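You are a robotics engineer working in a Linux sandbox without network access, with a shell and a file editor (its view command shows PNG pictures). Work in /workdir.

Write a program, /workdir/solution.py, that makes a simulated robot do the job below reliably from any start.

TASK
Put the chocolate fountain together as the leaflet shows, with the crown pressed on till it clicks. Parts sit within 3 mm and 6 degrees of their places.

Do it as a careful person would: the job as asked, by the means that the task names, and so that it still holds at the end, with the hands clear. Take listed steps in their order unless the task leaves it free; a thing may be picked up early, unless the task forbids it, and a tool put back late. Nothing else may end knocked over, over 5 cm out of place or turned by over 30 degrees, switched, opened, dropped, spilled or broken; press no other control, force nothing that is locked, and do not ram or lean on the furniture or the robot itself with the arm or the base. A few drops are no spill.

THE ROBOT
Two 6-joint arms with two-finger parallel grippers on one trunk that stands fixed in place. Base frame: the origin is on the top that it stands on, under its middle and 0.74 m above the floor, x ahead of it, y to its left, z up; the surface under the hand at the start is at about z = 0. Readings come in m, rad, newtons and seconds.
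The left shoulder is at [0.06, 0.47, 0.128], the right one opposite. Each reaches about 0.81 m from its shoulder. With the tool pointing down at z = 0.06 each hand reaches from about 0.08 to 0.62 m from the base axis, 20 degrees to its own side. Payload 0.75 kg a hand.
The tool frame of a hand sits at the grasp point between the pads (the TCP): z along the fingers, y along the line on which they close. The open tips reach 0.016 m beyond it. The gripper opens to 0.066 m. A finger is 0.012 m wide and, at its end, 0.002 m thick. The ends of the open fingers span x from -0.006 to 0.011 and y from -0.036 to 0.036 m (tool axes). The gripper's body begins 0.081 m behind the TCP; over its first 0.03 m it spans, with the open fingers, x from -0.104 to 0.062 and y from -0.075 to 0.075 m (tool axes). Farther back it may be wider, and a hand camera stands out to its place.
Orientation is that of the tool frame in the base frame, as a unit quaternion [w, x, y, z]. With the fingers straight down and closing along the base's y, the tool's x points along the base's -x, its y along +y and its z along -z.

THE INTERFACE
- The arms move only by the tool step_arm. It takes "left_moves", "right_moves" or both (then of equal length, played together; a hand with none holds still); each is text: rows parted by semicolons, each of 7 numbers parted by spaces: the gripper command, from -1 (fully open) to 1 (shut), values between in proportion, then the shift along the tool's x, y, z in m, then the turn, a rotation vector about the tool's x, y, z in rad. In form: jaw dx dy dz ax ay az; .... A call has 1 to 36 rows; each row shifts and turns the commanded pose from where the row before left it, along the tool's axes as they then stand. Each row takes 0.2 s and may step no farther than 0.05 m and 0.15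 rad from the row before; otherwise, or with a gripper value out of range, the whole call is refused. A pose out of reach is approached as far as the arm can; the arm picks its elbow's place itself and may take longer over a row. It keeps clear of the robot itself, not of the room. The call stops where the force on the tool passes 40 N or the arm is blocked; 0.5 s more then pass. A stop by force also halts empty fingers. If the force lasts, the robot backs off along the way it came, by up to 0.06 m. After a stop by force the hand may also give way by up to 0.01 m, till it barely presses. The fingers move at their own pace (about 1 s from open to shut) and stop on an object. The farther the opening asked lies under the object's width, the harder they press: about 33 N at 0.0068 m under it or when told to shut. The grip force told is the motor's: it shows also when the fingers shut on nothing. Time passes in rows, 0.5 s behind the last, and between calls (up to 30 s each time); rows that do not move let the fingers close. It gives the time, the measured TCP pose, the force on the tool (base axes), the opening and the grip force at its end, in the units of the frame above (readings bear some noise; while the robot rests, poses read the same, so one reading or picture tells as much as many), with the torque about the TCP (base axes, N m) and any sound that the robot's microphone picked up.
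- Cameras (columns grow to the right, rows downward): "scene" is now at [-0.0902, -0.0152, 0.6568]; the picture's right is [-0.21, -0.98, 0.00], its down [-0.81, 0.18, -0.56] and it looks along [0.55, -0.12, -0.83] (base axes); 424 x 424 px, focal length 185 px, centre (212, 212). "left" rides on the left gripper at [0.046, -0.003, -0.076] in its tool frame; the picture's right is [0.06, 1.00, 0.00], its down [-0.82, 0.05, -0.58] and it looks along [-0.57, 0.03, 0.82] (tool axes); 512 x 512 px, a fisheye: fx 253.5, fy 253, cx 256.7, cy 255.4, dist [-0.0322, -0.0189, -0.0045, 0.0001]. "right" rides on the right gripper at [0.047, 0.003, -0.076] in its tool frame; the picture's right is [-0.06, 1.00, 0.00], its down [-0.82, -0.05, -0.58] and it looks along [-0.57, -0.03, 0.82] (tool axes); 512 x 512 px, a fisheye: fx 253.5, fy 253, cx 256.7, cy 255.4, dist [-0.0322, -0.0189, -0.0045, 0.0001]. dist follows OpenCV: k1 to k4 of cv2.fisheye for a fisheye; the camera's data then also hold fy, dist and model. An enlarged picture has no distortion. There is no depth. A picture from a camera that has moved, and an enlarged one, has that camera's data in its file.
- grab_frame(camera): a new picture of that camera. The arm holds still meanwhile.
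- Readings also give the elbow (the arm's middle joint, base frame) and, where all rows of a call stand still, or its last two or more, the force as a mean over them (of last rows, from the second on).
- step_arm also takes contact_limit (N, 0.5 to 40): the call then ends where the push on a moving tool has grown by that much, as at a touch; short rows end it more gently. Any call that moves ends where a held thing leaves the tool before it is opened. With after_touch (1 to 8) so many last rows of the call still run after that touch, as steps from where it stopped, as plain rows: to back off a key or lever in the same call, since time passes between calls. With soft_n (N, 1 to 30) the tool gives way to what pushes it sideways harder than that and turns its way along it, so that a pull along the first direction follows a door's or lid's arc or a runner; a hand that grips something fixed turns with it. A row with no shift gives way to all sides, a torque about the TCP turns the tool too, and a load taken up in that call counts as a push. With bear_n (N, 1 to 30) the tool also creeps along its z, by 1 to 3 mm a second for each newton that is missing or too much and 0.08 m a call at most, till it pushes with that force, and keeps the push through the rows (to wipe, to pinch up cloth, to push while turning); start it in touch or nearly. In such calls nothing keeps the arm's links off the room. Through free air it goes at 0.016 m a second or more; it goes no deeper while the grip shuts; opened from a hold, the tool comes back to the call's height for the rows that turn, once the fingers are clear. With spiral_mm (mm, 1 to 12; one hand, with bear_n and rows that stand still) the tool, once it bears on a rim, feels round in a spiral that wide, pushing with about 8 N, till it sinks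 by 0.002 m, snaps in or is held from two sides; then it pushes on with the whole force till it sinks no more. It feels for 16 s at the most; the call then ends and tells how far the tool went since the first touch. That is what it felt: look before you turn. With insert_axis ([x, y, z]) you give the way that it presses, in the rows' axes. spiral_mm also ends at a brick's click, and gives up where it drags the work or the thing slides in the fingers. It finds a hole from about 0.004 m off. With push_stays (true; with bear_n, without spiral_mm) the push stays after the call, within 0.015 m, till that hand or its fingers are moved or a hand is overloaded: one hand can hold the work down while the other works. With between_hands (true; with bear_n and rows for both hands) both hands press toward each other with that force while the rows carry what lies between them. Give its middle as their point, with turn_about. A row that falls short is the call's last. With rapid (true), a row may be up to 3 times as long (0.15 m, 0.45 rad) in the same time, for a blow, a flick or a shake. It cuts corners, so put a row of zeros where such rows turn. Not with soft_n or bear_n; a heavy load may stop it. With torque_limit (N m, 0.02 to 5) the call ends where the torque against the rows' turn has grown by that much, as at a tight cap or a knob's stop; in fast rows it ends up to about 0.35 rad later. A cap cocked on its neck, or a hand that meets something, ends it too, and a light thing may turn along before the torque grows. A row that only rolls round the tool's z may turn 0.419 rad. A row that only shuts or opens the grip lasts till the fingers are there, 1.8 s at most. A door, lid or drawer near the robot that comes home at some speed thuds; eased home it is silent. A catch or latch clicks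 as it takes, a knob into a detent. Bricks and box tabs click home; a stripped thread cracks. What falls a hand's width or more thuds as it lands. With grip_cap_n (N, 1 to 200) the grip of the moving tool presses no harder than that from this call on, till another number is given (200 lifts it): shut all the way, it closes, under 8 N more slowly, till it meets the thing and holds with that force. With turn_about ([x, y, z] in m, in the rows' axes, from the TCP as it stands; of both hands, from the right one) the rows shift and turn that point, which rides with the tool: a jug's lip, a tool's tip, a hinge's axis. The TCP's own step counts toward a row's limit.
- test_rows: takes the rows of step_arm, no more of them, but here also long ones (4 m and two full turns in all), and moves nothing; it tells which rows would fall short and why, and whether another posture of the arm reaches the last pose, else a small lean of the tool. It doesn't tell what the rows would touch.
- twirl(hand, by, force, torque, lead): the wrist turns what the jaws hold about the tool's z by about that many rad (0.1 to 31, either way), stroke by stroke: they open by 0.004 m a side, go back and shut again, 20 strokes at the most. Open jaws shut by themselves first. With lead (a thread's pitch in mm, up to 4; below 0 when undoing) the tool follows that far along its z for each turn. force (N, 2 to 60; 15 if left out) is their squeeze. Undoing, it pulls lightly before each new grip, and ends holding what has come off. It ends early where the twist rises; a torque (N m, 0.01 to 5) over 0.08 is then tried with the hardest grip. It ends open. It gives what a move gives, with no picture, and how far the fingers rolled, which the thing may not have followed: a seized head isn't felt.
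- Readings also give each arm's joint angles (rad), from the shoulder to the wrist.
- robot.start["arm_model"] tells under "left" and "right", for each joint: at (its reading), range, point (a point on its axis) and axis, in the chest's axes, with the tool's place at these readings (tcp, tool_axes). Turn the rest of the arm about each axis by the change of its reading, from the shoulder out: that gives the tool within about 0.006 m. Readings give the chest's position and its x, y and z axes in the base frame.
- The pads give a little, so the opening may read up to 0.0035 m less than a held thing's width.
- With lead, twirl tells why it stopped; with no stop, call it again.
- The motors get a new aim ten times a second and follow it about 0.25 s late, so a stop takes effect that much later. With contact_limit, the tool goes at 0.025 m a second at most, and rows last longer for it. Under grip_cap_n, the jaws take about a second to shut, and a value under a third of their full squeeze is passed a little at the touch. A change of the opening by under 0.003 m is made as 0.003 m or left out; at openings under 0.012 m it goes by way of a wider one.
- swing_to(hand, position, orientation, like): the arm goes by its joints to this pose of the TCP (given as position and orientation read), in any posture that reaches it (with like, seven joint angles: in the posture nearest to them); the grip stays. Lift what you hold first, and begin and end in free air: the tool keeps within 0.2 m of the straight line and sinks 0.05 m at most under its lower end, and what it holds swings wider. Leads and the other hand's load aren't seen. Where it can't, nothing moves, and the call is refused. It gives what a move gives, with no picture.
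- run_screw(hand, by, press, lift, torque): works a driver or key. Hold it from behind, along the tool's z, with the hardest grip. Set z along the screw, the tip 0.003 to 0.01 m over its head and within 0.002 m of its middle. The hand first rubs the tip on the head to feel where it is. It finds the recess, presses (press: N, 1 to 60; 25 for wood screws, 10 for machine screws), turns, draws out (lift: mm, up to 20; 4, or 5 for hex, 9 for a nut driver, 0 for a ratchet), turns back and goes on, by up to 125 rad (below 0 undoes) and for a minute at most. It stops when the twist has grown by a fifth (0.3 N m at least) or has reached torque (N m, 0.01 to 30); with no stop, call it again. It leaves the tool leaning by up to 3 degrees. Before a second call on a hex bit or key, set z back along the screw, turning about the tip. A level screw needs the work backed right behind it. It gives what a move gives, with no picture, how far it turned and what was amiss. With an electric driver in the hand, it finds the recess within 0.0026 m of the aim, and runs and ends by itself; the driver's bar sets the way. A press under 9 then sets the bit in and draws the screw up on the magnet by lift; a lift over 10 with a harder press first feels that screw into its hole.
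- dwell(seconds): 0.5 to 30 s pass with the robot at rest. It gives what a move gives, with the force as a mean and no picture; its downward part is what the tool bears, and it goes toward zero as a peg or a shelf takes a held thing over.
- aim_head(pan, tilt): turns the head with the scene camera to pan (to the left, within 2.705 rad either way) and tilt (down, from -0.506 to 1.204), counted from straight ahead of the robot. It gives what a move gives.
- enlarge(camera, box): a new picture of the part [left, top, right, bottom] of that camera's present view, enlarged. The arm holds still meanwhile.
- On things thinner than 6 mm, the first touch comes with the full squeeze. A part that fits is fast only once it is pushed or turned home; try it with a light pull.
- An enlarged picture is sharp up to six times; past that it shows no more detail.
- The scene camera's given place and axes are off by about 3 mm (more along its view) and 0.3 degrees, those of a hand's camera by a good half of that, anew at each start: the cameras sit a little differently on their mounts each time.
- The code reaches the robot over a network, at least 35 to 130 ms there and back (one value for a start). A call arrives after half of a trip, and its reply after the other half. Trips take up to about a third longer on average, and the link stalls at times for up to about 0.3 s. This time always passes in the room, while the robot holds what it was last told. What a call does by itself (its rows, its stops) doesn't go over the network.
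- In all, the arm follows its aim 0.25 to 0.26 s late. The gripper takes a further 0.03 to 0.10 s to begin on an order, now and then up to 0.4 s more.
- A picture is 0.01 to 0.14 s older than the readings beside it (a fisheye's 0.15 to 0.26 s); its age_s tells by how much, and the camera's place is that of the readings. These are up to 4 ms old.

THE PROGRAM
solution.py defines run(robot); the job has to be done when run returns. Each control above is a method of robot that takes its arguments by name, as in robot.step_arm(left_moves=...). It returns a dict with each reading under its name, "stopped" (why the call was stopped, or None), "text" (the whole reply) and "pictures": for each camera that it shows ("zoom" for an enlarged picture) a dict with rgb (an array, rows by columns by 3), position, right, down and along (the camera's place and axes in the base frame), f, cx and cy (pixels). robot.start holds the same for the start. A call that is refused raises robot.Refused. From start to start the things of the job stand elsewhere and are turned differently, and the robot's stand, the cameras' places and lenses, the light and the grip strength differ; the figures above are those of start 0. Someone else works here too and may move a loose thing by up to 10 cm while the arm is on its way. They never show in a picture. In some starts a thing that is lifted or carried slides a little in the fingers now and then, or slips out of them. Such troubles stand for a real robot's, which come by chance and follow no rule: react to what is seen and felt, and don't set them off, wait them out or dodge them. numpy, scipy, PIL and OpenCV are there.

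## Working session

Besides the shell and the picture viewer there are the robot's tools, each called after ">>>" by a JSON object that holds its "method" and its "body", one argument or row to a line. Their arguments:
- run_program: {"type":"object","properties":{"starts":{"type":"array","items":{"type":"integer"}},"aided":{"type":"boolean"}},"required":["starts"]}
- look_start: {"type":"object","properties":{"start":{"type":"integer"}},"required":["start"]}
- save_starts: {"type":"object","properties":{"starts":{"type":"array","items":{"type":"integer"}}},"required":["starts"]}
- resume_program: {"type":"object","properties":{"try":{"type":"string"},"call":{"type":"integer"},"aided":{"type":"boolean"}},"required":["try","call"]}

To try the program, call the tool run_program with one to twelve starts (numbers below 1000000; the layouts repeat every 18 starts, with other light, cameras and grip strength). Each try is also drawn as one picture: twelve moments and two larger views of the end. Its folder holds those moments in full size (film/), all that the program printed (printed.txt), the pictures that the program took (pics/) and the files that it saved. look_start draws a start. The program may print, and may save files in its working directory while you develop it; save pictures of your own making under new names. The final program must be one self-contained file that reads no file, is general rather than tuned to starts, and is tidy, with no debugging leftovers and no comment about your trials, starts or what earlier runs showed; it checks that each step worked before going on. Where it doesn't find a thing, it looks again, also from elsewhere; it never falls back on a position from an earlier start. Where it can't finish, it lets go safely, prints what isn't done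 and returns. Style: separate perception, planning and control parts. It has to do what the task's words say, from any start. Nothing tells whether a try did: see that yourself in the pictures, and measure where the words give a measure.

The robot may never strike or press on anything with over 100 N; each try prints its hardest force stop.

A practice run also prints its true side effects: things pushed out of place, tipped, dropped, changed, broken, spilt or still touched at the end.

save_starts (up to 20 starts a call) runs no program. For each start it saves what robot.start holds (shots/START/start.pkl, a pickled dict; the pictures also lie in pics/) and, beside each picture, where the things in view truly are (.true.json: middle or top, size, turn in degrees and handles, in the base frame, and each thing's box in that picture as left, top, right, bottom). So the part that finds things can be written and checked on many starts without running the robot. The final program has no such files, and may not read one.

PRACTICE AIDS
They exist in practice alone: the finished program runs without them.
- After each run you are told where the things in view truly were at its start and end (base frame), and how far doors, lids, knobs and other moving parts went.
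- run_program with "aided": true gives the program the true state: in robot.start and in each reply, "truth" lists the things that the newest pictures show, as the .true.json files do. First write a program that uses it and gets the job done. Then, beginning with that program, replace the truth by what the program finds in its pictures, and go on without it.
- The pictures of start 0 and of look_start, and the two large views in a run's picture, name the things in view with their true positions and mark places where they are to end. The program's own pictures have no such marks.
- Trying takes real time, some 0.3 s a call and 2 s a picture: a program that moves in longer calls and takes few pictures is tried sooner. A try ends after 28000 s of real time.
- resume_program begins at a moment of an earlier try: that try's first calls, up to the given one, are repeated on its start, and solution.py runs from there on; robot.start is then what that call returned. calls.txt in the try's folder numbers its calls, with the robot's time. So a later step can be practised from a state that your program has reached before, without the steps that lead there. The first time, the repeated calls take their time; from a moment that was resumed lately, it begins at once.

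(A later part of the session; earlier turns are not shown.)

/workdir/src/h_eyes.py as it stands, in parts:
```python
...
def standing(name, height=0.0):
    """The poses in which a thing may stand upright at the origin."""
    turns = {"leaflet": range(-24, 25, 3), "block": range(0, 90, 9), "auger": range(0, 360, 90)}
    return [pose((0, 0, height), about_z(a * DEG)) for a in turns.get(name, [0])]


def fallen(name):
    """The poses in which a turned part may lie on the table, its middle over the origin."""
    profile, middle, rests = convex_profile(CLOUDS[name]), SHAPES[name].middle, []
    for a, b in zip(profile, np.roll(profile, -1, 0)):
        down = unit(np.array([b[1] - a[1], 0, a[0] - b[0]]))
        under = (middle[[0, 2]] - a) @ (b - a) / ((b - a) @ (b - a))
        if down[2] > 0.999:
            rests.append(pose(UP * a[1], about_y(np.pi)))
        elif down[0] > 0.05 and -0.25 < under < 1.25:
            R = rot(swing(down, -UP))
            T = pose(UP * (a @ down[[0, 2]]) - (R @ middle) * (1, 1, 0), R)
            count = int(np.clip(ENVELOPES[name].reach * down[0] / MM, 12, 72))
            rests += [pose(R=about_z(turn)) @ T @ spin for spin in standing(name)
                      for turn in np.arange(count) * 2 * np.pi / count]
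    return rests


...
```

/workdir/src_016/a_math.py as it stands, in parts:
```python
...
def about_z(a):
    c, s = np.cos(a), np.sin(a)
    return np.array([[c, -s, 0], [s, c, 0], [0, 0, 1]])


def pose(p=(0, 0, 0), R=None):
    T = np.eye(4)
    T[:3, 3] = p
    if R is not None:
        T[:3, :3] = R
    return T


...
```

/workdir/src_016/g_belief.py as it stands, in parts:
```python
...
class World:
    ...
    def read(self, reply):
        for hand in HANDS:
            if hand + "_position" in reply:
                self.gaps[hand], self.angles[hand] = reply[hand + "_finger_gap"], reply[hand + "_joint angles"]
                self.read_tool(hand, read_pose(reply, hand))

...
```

```bash
cd /workdir; head -c 28000 src/k_job.py
```

```text
# ======================================================================================
# Control: keeping track of the things on the table
# ======================================================================================

class Workshop:
    """What all steps share: the arms, the eyes, the planner, the parts fitted so far (`stack`), the
    things whose place is in doubt (`lost`) and the parts that have been picked up (`handled`)."""

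    THINGS = ("base", "basin", "leaflet", "large tier", "middle tier", "small tier", "block", "auger", "tower",
              "crown", "guide")
    LOOKOUTS = ((0.3, 0.2), (0.3, -0.2), (0.52, 0.2), (0.52, -0.2), (0.32, 0.5), (0.32, -0.5), (0.1, 0.2),
                (0.1, -0.2))

    def __init__(self, robot):
        self.world = World(robot.start)
        self.belief, self.link = self.world.belief, Link(robot, self.world)
        self.eyes, self.planner = Eyes(self.link), Planner(self.world)
        self.finder = Finder(self.eyes)
        self.arms = {hand: Arm(self.link, hand) for hand in HANDS}
        self.stack, self.lost, self.handled = ["base"], set(self.THINGS), set()

    def travel(self, hand, goal):
        self.arms[hand].anchor()
        route = None if goal is None else self.planner.route(hand, goal)
        if route is None:
            raise Setback(f"there is no clear way for the {hand} arm")
        self.arms[hand].follow(route)

    def park(self, *hands):
        for hand in hands:
            rest = self.planner.rest(hand)
            if np.abs(self.arms[hand].q - rest).max() > 5 * DEG:
                self.travel(hand, rest)

    def survey(self):
        """Folds the arms out of view and looks for everything."""
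        for hand, arm in self.arms.items():
            arm.anchor()
            raised = self.world.solve(hand, shifted(self.world.tool(hand), 0.04 * UP))
            with contextlib.suppress(Setback):
                arm.follow([q for q in (raised, self.planner.rest(hand, arm.q[0]), self.planner.rest(hand))
                            if q is not None])
        self.eyes.aim_head(0.0, 1.05)
        picture = self.finder.overview("scene", Finder.TABLE)
        for name in self.THINGS:
            self.search("scene", name, Finder.TABLE, picture)

    def landmark(self, name):
        """What shows best where a thing is: the basin hides the base once it is on."""
        return "basin" if name == "base" and "basin" in self.stack else name

    def search(self, camera, name, region, picture=None):
        """Looks for a thing in a region, in all the ways in which it may have come to rest."""
        finder, mark, seat = self.finder, self.landmark(name), SEATS.get(name)
        picture = picture or finder.overview(camera, region)
        if mark != name:
            rest = shifted(self.world.pose(mark), -self.world.pose(mark)[:3, 3] * (1, 1, 0))
            found = finder.on_table(picture, camera, mark, [rest], region, name)
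        elif name in self.handled:
            heights = [seat.rise + height for height, _ in ((0, 0), *seat.gates)]
            found = (finder.on_thing(camera, name, seat.on, heights)
                     or name == "auger" and finder.on_thing(camera, name, PEG.on, [PEG.rise])
                     or finder.on_table(picture, camera, name, standing(name) + fallen(name), region))
            if found and name == "auger":
                finder.unscrew(camera)
        else:
            found = (name == "auger" and finder.on_thing(camera, name, PEG.on, [PEG.rise])
                     or finder.on_table(picture, camera, name, standing(name), region))
        if found:
            self.lost.discard(name)
        return found

    def face(self, camera, point, across=None):
        """Gets a camera a clear view of a point."""
        self.park(*(hand for hand in HANDS if hand != camera))
        if camera in HANDS:
            self.arms[camera].set_jaw(WIDE_OPEN)
            self.travel(camera, self.planner.viewpoint(camera, point, across=across))

    def locate(self, name):
        """Looks for a thing round where it last was and then all over the table, each time with the
        head's camera and then with those of the free hands."""
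        views = [("scene", np.zeros(3), 1.0)] + [(HANDS[y < 0], np.array([x, y, 0]), 0.2) for x, y in self.LOOKOUTS]
        if name in self.belief.frames:
            last = self.world.pose(name)[:3, 3] * (1, 1, 0)
            views[:0] = [(camera, last, 0.2) for camera in ("scene", *HANDS[::1 if last[1] > 0 else -1])]
        for camera, point, reach in views:
            if not self.world.load(camera):
                with contextlib.suppress(Setback):
                    self.face(camera, point)
                    if self.search(camera, name, self.finder.region(point, reach)):
                        return True
        return False

    def take_stock(self, names=THINGS):
        """Checks that things are still in their places, as far as the head sees them."""
        for name in names:
            mark = self.landmark(name)
            if (name in self.world.things and name not in self.stack[1:] and self.eyes.in_view("scene", mark)
                    and mark not in self.eyes.look("scene", [mark], self.world.pile(mark))):
                self.lost.add(name)

    def allow_for_play(self):
        """Allows for the little that the fitted parts may have shifted since the last look."""
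        self.world.loosen("base", 0.08)
        for part in self.stack[1:]:
            seat, T = SEATS[part], self.belief.frames[part].T
            spread = scatter([seat.play, seat.play, 0.4], [seat.rock, seat.rock, 2 * (part == "auger")])
            self.belief.fade(part, 0.88, spread, pose(UP * seat.rise * MM, about_z(heading(T))))

    def offset(self, part):
        """How far a part is from its seat: to the side, in height and by its lean."""
        T = self.world.pose(part, SEATS[part].on)
        return np.hypot(*T[:2, 3]), T[2, 3] - SEATS[part].rise * MM, lean(T)

    def is_seated(self, part):
        aside, height, tilt = self.offset(part)
        return aside < 3 * MM and abs(height) < 2.2 * MM and tilt < 4 * DEG

    def inspect(self, part):
        """Whether a part is seen in its seat, by the head or else by a hand from close by."""
        for camera in ("scene", *HANDS):
            with contextlib.suppress(Setback):
                self.face(camera, apply(self.world.pose(part), SHAPES[part].middle), across=0)
                self.allow_for_play()
                if part in self.eyes.look(camera, [part], self.world.pile(part)) and self.is_seated(part):
                    return True
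        return False

    def is_threaded(self, part):
        """Whether a part is on its way into its seat."""
        aside, height, tilt = self.offset(part)
        return aside < 0.015 and -0.01 < height < SEATS[part].clear * MM - 0.015 and tilt < 30 * DEG


# ======================================================================================
# Control: fetching a part and fitting it
# ======================================================================================

class Reach:
    """One attempt to get a hand's fingertips to their place on a part."""

    def __init__(self, shop, part, grasp):
        self.shop, self.part, self.grasp = shop, part, grasp
        self.world, self.eyes, self.planner = shop.world, shop.eyes, shop.planner
        self.hand, self.arm = grasp.hand, shop.arms[grasp.hand]

    def place(self):
        return self.world.pose(self.part) @ self.grasp.tool

    def sight(self, touched):
        """Looks at the part with the hand's camera, and checks that only the things to be touched
        are near the fingertips' place."""
        if self.part not in self.eyes.look(self.hand, [self.part], self.world.pile(self.part)):
            self.shop.lost.add(self.part)
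            raise Setback(f"the {self.part} is not where it was")
        if self.planner.fetch_cost(self.part, self.grasp, self.planner.obstacles(self.hand, touched)) == np.inf:
            raise Setback(f"the {self.part} cannot be reached from this side")

    def approach(self, touched, short=0.0):
        """Brings the open fingers up to the part, or so far short of it, looking at it on the way."""
        self.shop.park(other_hand(self.hand))
        self.arm.set_jaw(self.grasp.opening)
        self.shop.travel(self.hand, self.world.solve(self.hand, self.planner.lookout(self.part, self.grasp)))
        self.shop.take_stock(name for name in ("base", "auger", "tower") if name != self.part)
        if self.shop.lost:
            raise Setback("something has been moved")
        for back, across in ((Planner.APPROACH, 6), (0.035, 2), (short, 1.2), (short, 1)):
            self.sight(touched)
            self.arm.settle(backed(self.place(), back), margins(across, max(across, 1.2), 0.6 + 0.4 * across, 3))

    def abandon(self):
        """After a setback: takes the hand away from the part."""
        T = self.world.tool(self.hand)
        if self.part in self.world.things and np.linalg.norm(T[:3, 3] - self.place()[:3, 3]) < 0.05:
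            self.arm.relax()
            self.arm.step(backed(T, 0.06))


class Pressing(Reach):
    """One attempt to press a seated part straight down, harder and harder, till it clicks."""

    def run(self):
        self.approach(self.world.pile(self.part), short=5 * MM)
        self.arm.step(backed(self.place(), -MM), touching=True)
        q = self.arm.q
        point = apply(self.arm.kinematics.tool(q) @ inv(self.grasp.tool), UP * self.grasp.tips * MM)
        for force in range(5, 61, 5):
            self.arm.push(q, -force * UP, point)
            if self.shop.link.clicks:
                break
        self.abandon()
        self.shop.allow_for_play()
        self.eyes.look(self.hand, [self.part], self.world.pile(self.part))


class Handling(Reach):
    """One attempt to fetch a part with a hand and to seat it."""

    HOVER, FEEL, STROKE = 3.5 * MM, 4 * MM, 9 * MM
    RETRIES = ((0, 0, 0), (0, 0, 0), (0.5, 0, 3), (-0.5, 0, -3), (0, 0.5, 6), (0, -0.5, -6))

    def __init__(self, shop, part, grasp):
        super().__init__(shop, part, grasp)
        self.tool, self.cameras = self.hand + " tool", ["scene"]
        self.seat, self.yaw, self.bias, self.hold = SEATS[part], 0.0, pose(), inv(grasp.tool)

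    def run(self):
        self.fetch()
        if self.shop.is_threaded(self.part):
            self.yaw = heading(self.world.pose(self.part, self.seat.on))
            if self.part == "auger":
                self.yaw -= wrap(self.yaw, 90 * DEG)
        else:
            self.lift()
            self.bring()
        self.watch()
        self.insert()
        self.let_go()

    # ---- picking up ----

    def fetch(self):
        self.approach([self.part])
        self.shop.handled.add(self.part)
        self.arm.set_jaw(0)
        if abs(self.world.gaps[self.hand] / MM - self.grasp.width + 1.2) > 4:
            raise Setback(f"the fingers have not got the {self.part}")
        self.take_hold()

    def take_hold(self):
        """From now on the part moves with the tool, midway between the fingers."""
        self.world.loosen(self.part, 0.7)
        self.world.belief.attach(self.part, self.tool)
        self.world.loosen(self.part, 1)
        G, point = self.world.pose(self.part, self.tool), UP * (self.grasp.tips + 8) * MM
        h = np.r_[G[1, :3], np.cross(point, G[1, :3])] / (0.4 * MM)
        self.world.belief.absorb(self.part, self.tool, G, np.outer(h, h), -h * apply(G, point)[1] / (0.4 * MM))
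        self.hold = self.world.pose(self.part, self.tool)

    def check_hold(self, slide, others=()):
        """Looks at how the part lies in the fingers, as it may have slid by about so many mm, and at
        the other things; returns what it has seen."""
        if self.world.gaps[self.hand] < 3 * MM:
            self.world.forget(self.part)
            raise Setback(f"the {self.part} has slipped out")
        self.world.loosen(self.part, slide)
        frame = cylinder(self.world.pose(self.part), min(ENVELOPES[self.part].reach / MM, 40), -15, 45)
        seen = self.eyes.look(self.hand, [self.part, *others[:1]], others, frame)
        support = seen.get(self.part, 0)
        if not support or slide > 1 and support < Eyes.GOOD_SUPPORT:
            if not self.shop.finder.in_hand(self.hand, self.part, self.hold, support) and not support:
                raise Setback(f"the {self.part} is not seen in the hand")
        return seen

    def lift(self):
        self.arm.step(shifted(self.world.tool(self.hand), Planner.LIFT * UP))
        self.check_hold(2)

    # ---- taking it there ----

    def goal(self, height):
        """The tool's pose that holds the part upright so far (m) above its seat."""
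        return self.planner.seated(self.seat, height, self.yaw) @ self.bias @ self.world.pose(self.tool, self.part)

    def mouth(self):
        """The mouth of the part's bore, in the tool's frame."""
        return apply(self.world.pose(self.part, self.tool), UP * self.seat.mouth * MM)

    def height(self):
        """How far the part is above its seat."""
        return self.world.pose(self.part, self.seat.on)[2, 3] - self.seat.rise * MM

    def carry(self, seat):
        yaw = seat and self.planner.yaw(self.hand, seat)
        if yaw is None:
            raise Setback(f"the {self.part} cannot be set down as it is held")
        self.seat, self.yaw, self.bias = seat, yaw, pose()
        self.shop.travel(self.hand, self.world.solve(self.hand, self.goal(seat.clear * MM)))
        self.check_hold(3)

    def bring(self):
        """Carries the part over the fountain, which is looked for again if it is not there."""
        for _ in range(3):
            self.carry(self.seat)
            if self.observe():
                return
            if not self.shop.locate("base"):
                break
        raise Setback("the fountain is not where it was")

    def watch(self):
        """Takes the other hand's camera to where it sees the part go in from the side."""
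        other, T = other_hand(self.hand), self.goal(0)
        postures = [self.world.solve(self.hand, B) for B in (T, backed(T, Planner.APPROACH))]
        avoid = [piece for q in postures if q is not None for piece in self.world.arm(self.hand, q)]
        target = self.planner.seated(self.seat, (self.seat.gates[-1][0] + self.seat.mouth + 4) * MM)[:3, 3]
        viewpoint = self.planner.viewpoint(other, target, avoid, np.arctan2(T[1, 2], T[0, 2]))
        with contextlib.suppress(Setback):
            self.shop.arms[other].set_jaw(WIDE_OPEN)
            self.shop.travel(other, viewpoint)
            self.cameras = ["scene", other]
            if self.part == "auger" and self.seat.on == "base" and not self.shop.is_threaded(self.part):
                self.eyes.find_turn(other, "base", SHAFT, 90 * DEG)

    # ---- putting it in ----

    def observe(self):
        """Looks at the part and at what it is to go on, with all cameras; tells whether that is there."""
        self.shop.allow_for_play()
        below = list(dict.fromkeys([self.seat.on] + self.world.pile(self.seat.on)))
        seen = self.check_hold(0.5, below)
        radius = np.abs(ENVELOPES[self.part].corners[:, 0]).max() / MM
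        frame = cylinder(self.world.pose(self.part), np.clip(radius, 25, 60), -45, 45)
        sights = [self.eyes.look(camera, below[:1], below + [self.part], frame) for camera in self.cameras]
        if not any(self.part in sight for sight in sights):
            for camera in self.cameras:
                if self.eyes.in_view(camera, self.part) and self.shop.finder.in_hand(camera, self.part, self.hold):
                    break
        return max(sight.get(name, 0) for sight in sights + [seen] for name in below) > Eyes.FAIR_SUPPORT

    def tolerance(self, across):
        slender = self.part in ("tower", "auger")
        return margins(across, 2.0, 0.6 if slender else 1.0, 1.2 if self.part == "auger" else 8)

    def move(self, height, across, touching=False):
        self.arm.step(self.goal(height), self.tolerance(across), self.mouth(), 0.005, touching)

    def line_up(self, height, across):
        """Brings the part over its seat, at that height, by what the cameras show."""
        tolerance = self.tolerance(max(across, 1))
        for _ in range(5):
            if not self.observe() and not self.observe():
                raise Setback(f"the {self.seat.on} is not where it was")
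            near = within(self.arm.error(self.goal(height), self.mouth()), 3 * tolerance)
            self.arm.settle(self.goal(height), tolerance, self.mouth(), tries=3)
            if near:
                return

    def descend(self, height, across, touching):
        """Lowers the part in short strokes, aiming anew where it sticks; tells whether it got there."""
        stuck = 0
        while self.height() > max(height + 2 * MM, 0.7 * MM) and stuck < 3:
            before = self.height()
            strokes = np.ceil((before - height) / (self.FEEL if stuck else self.STROKE))
            self.move(before - (before - height) / strokes, across, touching)
            stuck = stuck + 1 if self.height() > before - MM else 0
        return stuck < 3

    def feel_through(self, contact, across):
        """Tries to get the part past the height at which it could catch. Where it does catch, it
        bears lightly while it is aimed anew."""
        for _ in range(4):
            self.move(min(contact, self.height()) - self.FEEL, across, touching=True)
            if self.height() < contact - 2 * MM:
                self.check_hold(0.7)
                return self.height() < contact - 1.5 * MM
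        return False

    def insert(self):
        touching = False
        if self.height() > self.seat.clear * MM - 0.015:
            self.line_up(self.seat.clear * MM, 2.5)
        for contact, across in ((contact * MM, across) for contact, across in self.seat.gates):
            if self.height() > contact - 3 * MM:
                self.descend(contact + self.HOVER, max(across, 1), touching)
                for x, y, turn in self.RETRIES:
                    self.bias = pose((x * MM, y * MM, 0), about_z(turn * DEG))
                    self.line_up(contact + self.HOVER, across)
                    if self.feel_through(contact, across):
                        break
                    self.eyes.shake(self.hand, 4)
                else:
                    raise Setback(f"the {self.part} catches")
            touching = across < 1
        self.bias[:3, 3] = 0
        for _ in range(3):
            self.descend(-2.5 * MM, 0.7, touching=True)
            self.eyes.shake(self.hand, 4)
            self.observe()
            if self.height() < 1.6 * MM:
                return
            self.line_up(self.height() + self.HOVER, 0.7)
        raise Setback(f"the {self.part} does not go down")

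    # ---- letting go ----

    def release(self, carrier):
        """Opens the fingers and draws the hand back."""
        self.arm.relax()
        self.arm.set_jaw(min((self.grasp.width + 12) * MM, WIDE_OPEN))
        if self.world.load(self.hand):
            self.world.belief.attach(self.part, carrier)
            self.world.loosen(self.part, 2)
        self.arm.step(backed(self.world.tool(self.hand), Planner.APPROACH))

    def let_go(self):
        self.release(self.seat.on)
        self.shop.allow_for_play()
        seen = [name for camera in [self.hand] + self.cameras
                for name in self.eyes.look(camera, [self.part], self.world.pile(self.part))]
        if self.part not in seen:
            self.shop.lost.add(self.part)
            raise Setback(f"the {self.part} is not seen in its seat")

    def set_aside(self):
        """Takes the held part off the fountain and over a free place, or back onto its peg."""
        self.arm.relax()
        if self.shop.is_threaded(self.part):
            top = self.seat.clear * MM
            for height in np.linspace(self.height(), top, int((top - self.height()) / 0.015) + 2)[1:]:
                self.move(height, 1, touching=True)
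        self.shop.park(other_hand(self.hand))
        self.cameras = ["scene"]
        self.carry(self.planner.spare_seat(self.hand))
        if self.seat.gates:
            self.watch()
            self.insert()

    def sink(self):
        """Lowers the held part straight down till it rests."""
        T = self.world.tool(self.hand)
        drop = apply(self.world.pose(self.part), ENVELOPES[self.part].corners)[:, 2].min() + 3 * MM
        for depth in np.linspace(0, drop, int(drop / 0.008) + 2)[1:]:
            self.arm.step(shifted(T, -depth * UP), touching=True)
            if self.world.tool(self.hand)[2, 3] > T[2, 3] - depth + 5 * MM:
                break

    def abandon(self):
        """After a setback: sets a held part down safely, and takes the hand away."""
        for action in (self.set_aside, self.sink):
            if self.world.load(self.hand):
                with contextlib.suppress(Setback):
                    action()
        if self.arm.jaw == 1:
            self.shop.lost.add(self.part)
            self.release(None)
        else:
            super().abandon()


# ======================================================================================
# Control: the job
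# ======================================================================================

class Job:
    """Works through the leaflet, trying a step again after a setback."""

    ATTEMPTS = 7

    def __init__(self, robot):
        self.shop = Workshop(robot)
        self.attempts = {step.part: 0 for step in STEPS}
        self.failed = {step.part: [] for step in STEPS}

    def is_placed(self, part):
        shop = self.shop
        return (part in shop.world.things and part not in shop.lost and shop.world.parent(part) == SEATS[part].on
                and shop.is_threaded(part) and (shop.is_seated(part) or shop.inspect(part)))

    def prepare(self, step):
        """Makes sure of where the things are; the fountain and the step's part have to be found."""
        shop = self.shop
        shop.take_stock()
        needed = ("base", step.part)
        for name in shop.THINGS:
            if name in shop.lost or name in needed and name not in shop.world.things:
                if not shop.locate(name) and name in needed:
                    shop.handled.update(needed[1:])
                    raise Setback(f"the {name} is not found")
                shop.lost.discard(name)
        if step.part == "auger":
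            shop.eyes.find_turn("scene", "base", SHAFT, 90 * DEG)

    def try_out(self, action, part, grasp):
        """Carries out a reach; if that fails, its hand and its pose are noted so as to try others."""
        shop = self.shop
        if grasp is None:
            shop.lost.add(part)
            raise Setback(f"neither hand can get at the {part}")
        reach = action(shop, part, grasp)
        T = reach.place()
        try:
            reach.run()
        except Setback:
            if part not in shop.lost and part in shop.world.things:
                self.failed[part].append((grasp.hand, T))
            reach.abandon()
            raise

    def attempt(self, step):
        shop, part = self.shop, step.part
        self.prepare(step)
        if not self.is_placed(part):
            if step.clicks:
                shop.link.clicks = 0
            self.try_out(Handling, part, shop.planner.grasp(step, self.failed[part], shop.is_threaded(part)))
            if not self.is_placed(part):
                raise Setback(f"the {part} is not home")
        if step.clicks and not shop.link.clicks:
            self.try_out(Pressing, part, shop.planner.stance(part, self.failed[part]))
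            if not shop.link.clicks:
                raise Setback(f"the {part} has not clicked")
        shop.stack.append(part)

    def review(self):
        """Takes back the last steps if their parts have come out of place, and folds the arms away."""
        shop = self.shop
        shop.park(*HANDS)
        shop.take_stock(["base"])
        while len(shop.stack) > 1 and "base" not in shop.lost and not shop.inspect(shop.stack[-1]):
            shop.lost.add(shop.stack.pop())
        shop.park(*HANDS)

    def run(self):
        shop, trouble = self.shop, None
        shop.survey()
        while len(shop.stack) <= len(STEPS):
            step = STEPS[len(shop.stack) - 1]
            self.attempts[step.part] += 1
            if self.attempts[step.part] > self.ATTEMPTS:
                break
            try:
                self.attempt(step)
                if step is STEPS[-1]:
                    self.review()
            except (Setback, np.linalg.LinAlgError) as setback:
                trouble = setback
                with contextlib.suppress(Setback):
                    self.review()
        missing = [step.part for step in STEPS if step.part not in shop.stack]
        print(f"Not fitted: {', '.join(missing)} ({trouble})." if missing else "The fountain is put together.")


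def run(robot):
    Job(robot).run()
```

```bash
cd /workdir; tail -c +28001 src/k_job.py; cat dev/trace.py
```

```text
# ---- development only ----
import pickle, json, os, traceback, time as _time
RESUME=None
class Trace:
    lines=[]; calls=0; log=[]; pic=None; t0=_time.time(); truth={}; fits=[]; jolted=False; job=None; nfit=None
    @classmethod
    def say(c,*a):
        c.lines.append(f'[{c.calls}] '+' '.join(str(x) for x in a))
    @classmethod
    def flush(c):
        c.save_pic();open('trace.txt','w').write('\n'.join(c.lines)+'\n'); pickle.dump(c.log,open('log.pkl','wb'));pickle.dump(c.fits,open('fits.pkl','wb'))
    @classmethod
    def save_pic(c):
        if c.pic is not None: cv2.imwrite('o_%04d_%s.jpg'%(c.pic[0],c.pic[1]),c.pic[3][...,::-1],[1,75]);c.pic=None
np.set_printoptions(precision=2,suppress=True,linewidth=200)
def _wrap(cls,name):
    def deco(f):
        old=getattr(cls,name);setattr(cls,name,lambda self,*a,**k:f(old,self,*a,**k))
    return deco
def _u(e): return np.r_[e[:3]/MM,e[3:]/DEG]
_TN={'base':'fountain base','guide':'auger guide','block':'drying peg'}
_old_init=Setback.__init__
def _init(self,*a): Trace.say('SETBACK',*a);_old_init(self,*a)
Setback.__init__=_init
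@_wrap(Link,'call')
def _(old,self,control,**kw):
    r=old(self,control,**kw);Trace.calls+=1
    Trace.log.append(dict(n=Trace.calls,call=control,kw=kw,reply={k:v for k,v in r.items() if k!='pictures'},cams={c:{k:v for k,v in p.items() if k!='rgb'} for c,p in r['pictures'].items()}))
    for t in r.get('truth',[]):
        o=Trace.truth.get(t['name']);n={v:k for k,v in _TN.items()}.get(t['name'],t['name']);w=self.world
        if o and np.linalg.norm(np.subtract(o['centre'],t['centre']))>0.004 and not (n in w.things and w.parent(n) in ('left tool','right tool')): Trace.say('TRUTH',n,o['centre'],'->',t['centre'],'tilt',t.get('tilt'))
        Trace.truth[t['name']]=t
    for l in r['text'].split('\n'):
        if any(w in l.lower() for w in ('click','thud','sound','crack','heard')): Trace.say('SOUND',l)
    if Trace.calls%100==0: Trace.flush()
    return r
@_wrap(Eyes,'measure')
def _(old,self,*a):
    Trace.nfit=0
    try: return old(self,*a)
    finally: Trace.nfit=None
@_wrap(Eyes,'fit')
def _(old,self,picture,camera,name):
    M0=self.world.pose(name,camera);f=old(self,picture,camera,name)
    if Trace.nfit is not None: Trace.jolted=Trace.nfit>0;Trace.nfit+=1
    if picture.size[0]<600 and picture.size[1]<600:
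        k=640/picture.size[0]
        if Trace.pic is None or Trace.pic[2] is not picture:
            Trace.save_pic()
            Trace.pic=(Trace.calls,camera,picture,cv2.resize((255*(picture.rgb/255.)**.7).astype(np.uint8),None,fx=k,fy=k,interpolation=cv2.INTER_CUBIC))
            cv2.putText(Trace.pic[3],'%d %s'%(Trace.calls,camera),(5,20),0,.7,(255,255,0),2)
        o=f.outline if f else Outline(picture,SHAPES[name],M0,self.world.hidden(camera,name))
        if len(o) and (not Trace.jolted or f and f.support>.45):
            for u,w in zip(o.pixels,o.snap(o.grain)[1]): cv2.circle(Trace.pic[3],tuple(np.rint(((u+.5)*k-.5)*8).astype(int)),9,(((0,255,0) if not Trace.jolted else (255,255,0)) if w>.2 else (255,0,0)) if f else (0,128,255),-1,cv2.LINE_AA,3)
        if f: Trace.fits.append(dict(n=Trace.calls,camera=camera,name=name,M=f.M,support=f.support,jolt=Trace.jolted,held=self.world.parent(name),others={n:self.world.pose(n,camera) for n in self.world.things},tools={h:(self.world.pose(h+' tool',camera),self.world.gaps[h]) for h in HANDS}))
    Trace.say('      fit',camera,name,'LEAP' if Trace.jolted else '','none' if not f else 'sup %.2f len %.0f weak %.2f share %.2f surprise %.1f scale %.1f'%(f.support,f.length,f.weakest,f.outline.share,f.surprise,f.outline.scale/1e3),'' if not f else _u(f.twist))
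    Trace.jolted=False
    return f
@_wrap(Arm,'follow')
def _(old,self,w,*a,**k):
    q0=self.q;r=old(self,w,*a,**k);T=self.kinematics.tool(w[-1]);A=self.kinematics.tool(self.q)
    Trace.say('    move',self.hand,len(w),'dq',(w[-1]-q0)/DEG,'miss',(self.q-w[-1])/DEG,(A[:3,3]-T[:3,3])/MM,'F',self.link.reply.get(self.hand+'_ft_force'));return r
@_wrap(Arm,'push')
def _(old,self,q,force,point):
    try: return old(self,q,force,point)
    finally:
        T=self.kinematics.tool(q);A=self.kinematics.tool(self.q);r=self.link.reply
        Trace.say('  PUSH',force[2],'dq',(self.q-q)/DEG,'d',(apply(A@inv(T),point)-point)/MM,'F',r.get(self.hand+'_mean force') or r.get(self.hand+'_ft_force'),'T',r.get(self.hand+'_torque'),'gap',self.world.gaps[self.hand])
@_wrap(Arm,'set_jaw')
def _(old,self,g):
    old(self,g);Trace.say('    jaw',self.hand,g,self.world.gaps[self.hand],self.link.reply.get(self.hand+'_grip_force'))
def _off(self): return _u(-self.arm.error(self.goal(0),self.mouth()))
@_wrap(Handling,'observe')
def _(old,self):
    r=old(self);S=self.world.belief.spread(self.part,self.seat.on)
    Trace.say('  OBS',self.part,r,'off',_off(self),'sd',_u(np.sqrt(S.diagonal()))[:5],'on lean %.1f'%(lean(self.world.pose(self.seat.on))/DEG));return r
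@_wrap(Handling,'move')
def _(old,self,h,*a,**k):
    old(self,h,*a,**k);Trace.say('   stroke %.1f'%(h/MM),_off(self))
@_wrap(Handling,'feel_through')
def _(old,self,c,a):
    r=old(self,c,a);Trace.say('  GATE',self.part,'%.1f'%(c/MM),r);return r
@_wrap(Handling,'check_hold')
def _(old,self,*a):
    r=old(self,*a);G=self.world.pose(self.part,self.tool);N=inv(self.grasp.tool);p=UP*(self.grasp.tips+8)*MM
    Trace.say('    hold',(apply(G,p)-apply(N,p))/MM,swing(N[:3,2],G[:3,2])/DEG,'gap',self.world.gaps[self.hand]);return r
for _n in ('fetch','lift','carry','watch','insert','let_go','abandon','set_aside','sink'):
    def _mk(n):
        @_wrap(Handling,n)
        def _(old,self,*a):
            g=self.grasp;Trace.say('==',n,self.part,'%s tips %g tilt %.0f bearing %.0f'%(g.hand,g.tips,g.tilt/DEG,g.bearing/DEG) if n=='fetch' else '','t %.0f'%(_time.time()-Trace.t0))
            try: return old(self,*a)
            finally:
                if n=='let_go':
                    T=self.world.pose(self.part,self.seat.on);t=Trace.truth.get(_TN.get(self.part,self.part),{})
                    Trace.say('RESULT',self.part,(T[:3,3]-UP*self.seat.rise*MM)/MM,'lean %.1f'%(lean(T)/DEG),t.get('foot_top_z'),t.get('centre'),t.get('tilt'))
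    _mk(_n)
@_wrap(Pressing,'run')
def _(old,self):
    g=self.grasp;Trace.say('== press',self.part,'%s tilt %.0f bearing %.0f'%(g.hand,g.tilt/DEG,g.bearing/DEG),'t %.0f'%(_time.time()-Trace.t0))
    try: return old(self)
    finally:
        T=self.world.pose(self.part,'tower');t=Trace.truth.get(self.part,{})
        Trace.say('RESULT pressed',T[:3,3]/MM,'lean %.1f'%(lean(T)/DEG),t.get('foot_top_z'),t.get('centre'),t.get('tilt'))
@_wrap(Workshop,'inspect')
def _(old,self,part):
    r=old(self,part);Trace.say('== inspect',part,r,np.array(self.offset(part))/(MM,MM,DEG));return r
@_wrap(Workshop,'search')
def _(old,self,camera,name,region,*a):
    t=_time.process_time();r=old(self,camera,name,region,*a);T=self.world.pose(name) if r else None
    Trace.say('SEARCH' if not a else '  search',camera,name,region.ravel(),r,'' if not r else '%s lean %.0f on %s'%(T[:3,3]/MM,lean(T)/DEG,self.world.parent(name)),'cpu %.0f'%(_time.process_time()-t));return r
@_wrap(Eyes,'find_turn')
def _(old,self,camera,name,*a):
    h=heading(self.world.pose(name));old(self,camera,name,*a);Trace.say('  turn',camera,name,'%.1f -> %.1f'%(h/DEG,heading(self.world.pose(name))/DEG),Trace.truth.get(_TN.get(name,name),{}).get('yaw'))
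@_wrap(Job,'attempt')
def _(old,self,step):
    Trace.job=self;pickle.dump(_dump(self),open('state_%04d.pkl'%Trace.calls,'wb'));return old(self,step)
def _dump(job):
    s=job.shop;b=s.belief;w=s.world
    return dict(calls=Trace.calls,P=b.P,slots=b.slots,frames={k:(f.parent,f.T,getattr(f,'q',None),getattr(f,'offsets',None)) for k,f in b.frames.items()},world={k:getattr(w,k) for k in ('things','gaps','angles','mounts')},
        lenses={k:(l.size,l.stated,l.focal,l.centre,l.dist) for k,l in w.lenses.items()},kin={h:vars(k) for h,k in w.kinematics.items()},shop={k:getattr(s,k) for k in ('stack','lost','handled')},clicks=s.link.clicks,
        arms={h:{k:getattr(a,k) for k in ('command','adrift','jaw','gains','doubt')} for h,a in s.arms.items()},job=dict(attempts=job.attempts,failed=job.failed))
def _load(robot,d):
    class R: pass
    fake=R();fake.start=pickle.load(open('/workdir/shots/0/start.pkl','rb'));job=Job(fake);s=job.shop;s.link.robot=robot;s.link.reply=getattr(robot,'start',None);b=s.belief;w=s.world
    for h,v in d['kin'].items(): vars(w.kinematics[h]).update(v)
    b.P,b.slots=d['P'],d['slots']
    for k,(p,T,q,o) in d['frames'].items():
        if q is None: b.frames[k]=Frame(p,T)
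        else: b.frames[k].q,b.frames[k].offsets=q,o
    vars(w).update(d['world']);vars(s).update(d['shop']);vars(job).update(d['job']);s.link.clicks=d['clicks']
    for k,v in d['lenses'].items(): l=w.lenses[k];l.size,l.stated,l.focal,l.centre,l.dist=v
    for h,v in d['arms'].items(): vars(s.arms[h]).update(v)
    Trace.calls=d['calls'];Trace.job=job;s.survey=lambda:None;return job
def _main(robot):
    if RESUME:
        job=_load(robot,pickle.load(open(RESUME,'rb')));job.attempts={k:0 for k in job.attempts};job.run()
    else: Job(robot).run()
def run(robot):
    try: _main(robot)
    except Exception: Trace.say('EXC',traceback.format_exc()[-900:])
    finally:
        Trace.say('END t %.0f cpu %.0f'%(_time.time()-Trace.t0,_time.process_time()));Trace.flush()
        print('\n'.join((l[:110] if 'EXC' not in l else l[-300:]) for l in Trace.lines if any(k in l for k in('EXC','END','SOUND','SETBACK')))[-700:])
```

```bash
cd /workdir; cp -r src src_017; python - <<'E'
p='src/h_eyes.py';s=open(p).read()
old="""            rests += [pose(R=about_z(turn)) @ T @ spin for spin in standing(name)
                      for turn in np.arange(count) * 2 * np.pi / count]
"""
new="""            rests += [pose(R=about_z(turn)) @ T for turn in np.arange(count) * 2 * np.pi / count]
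"""
assert old in s;open(p,'w').write(s.replace(old,new))
E
./build.sh dev/trace.py
```

```text
2507 solution.py
```

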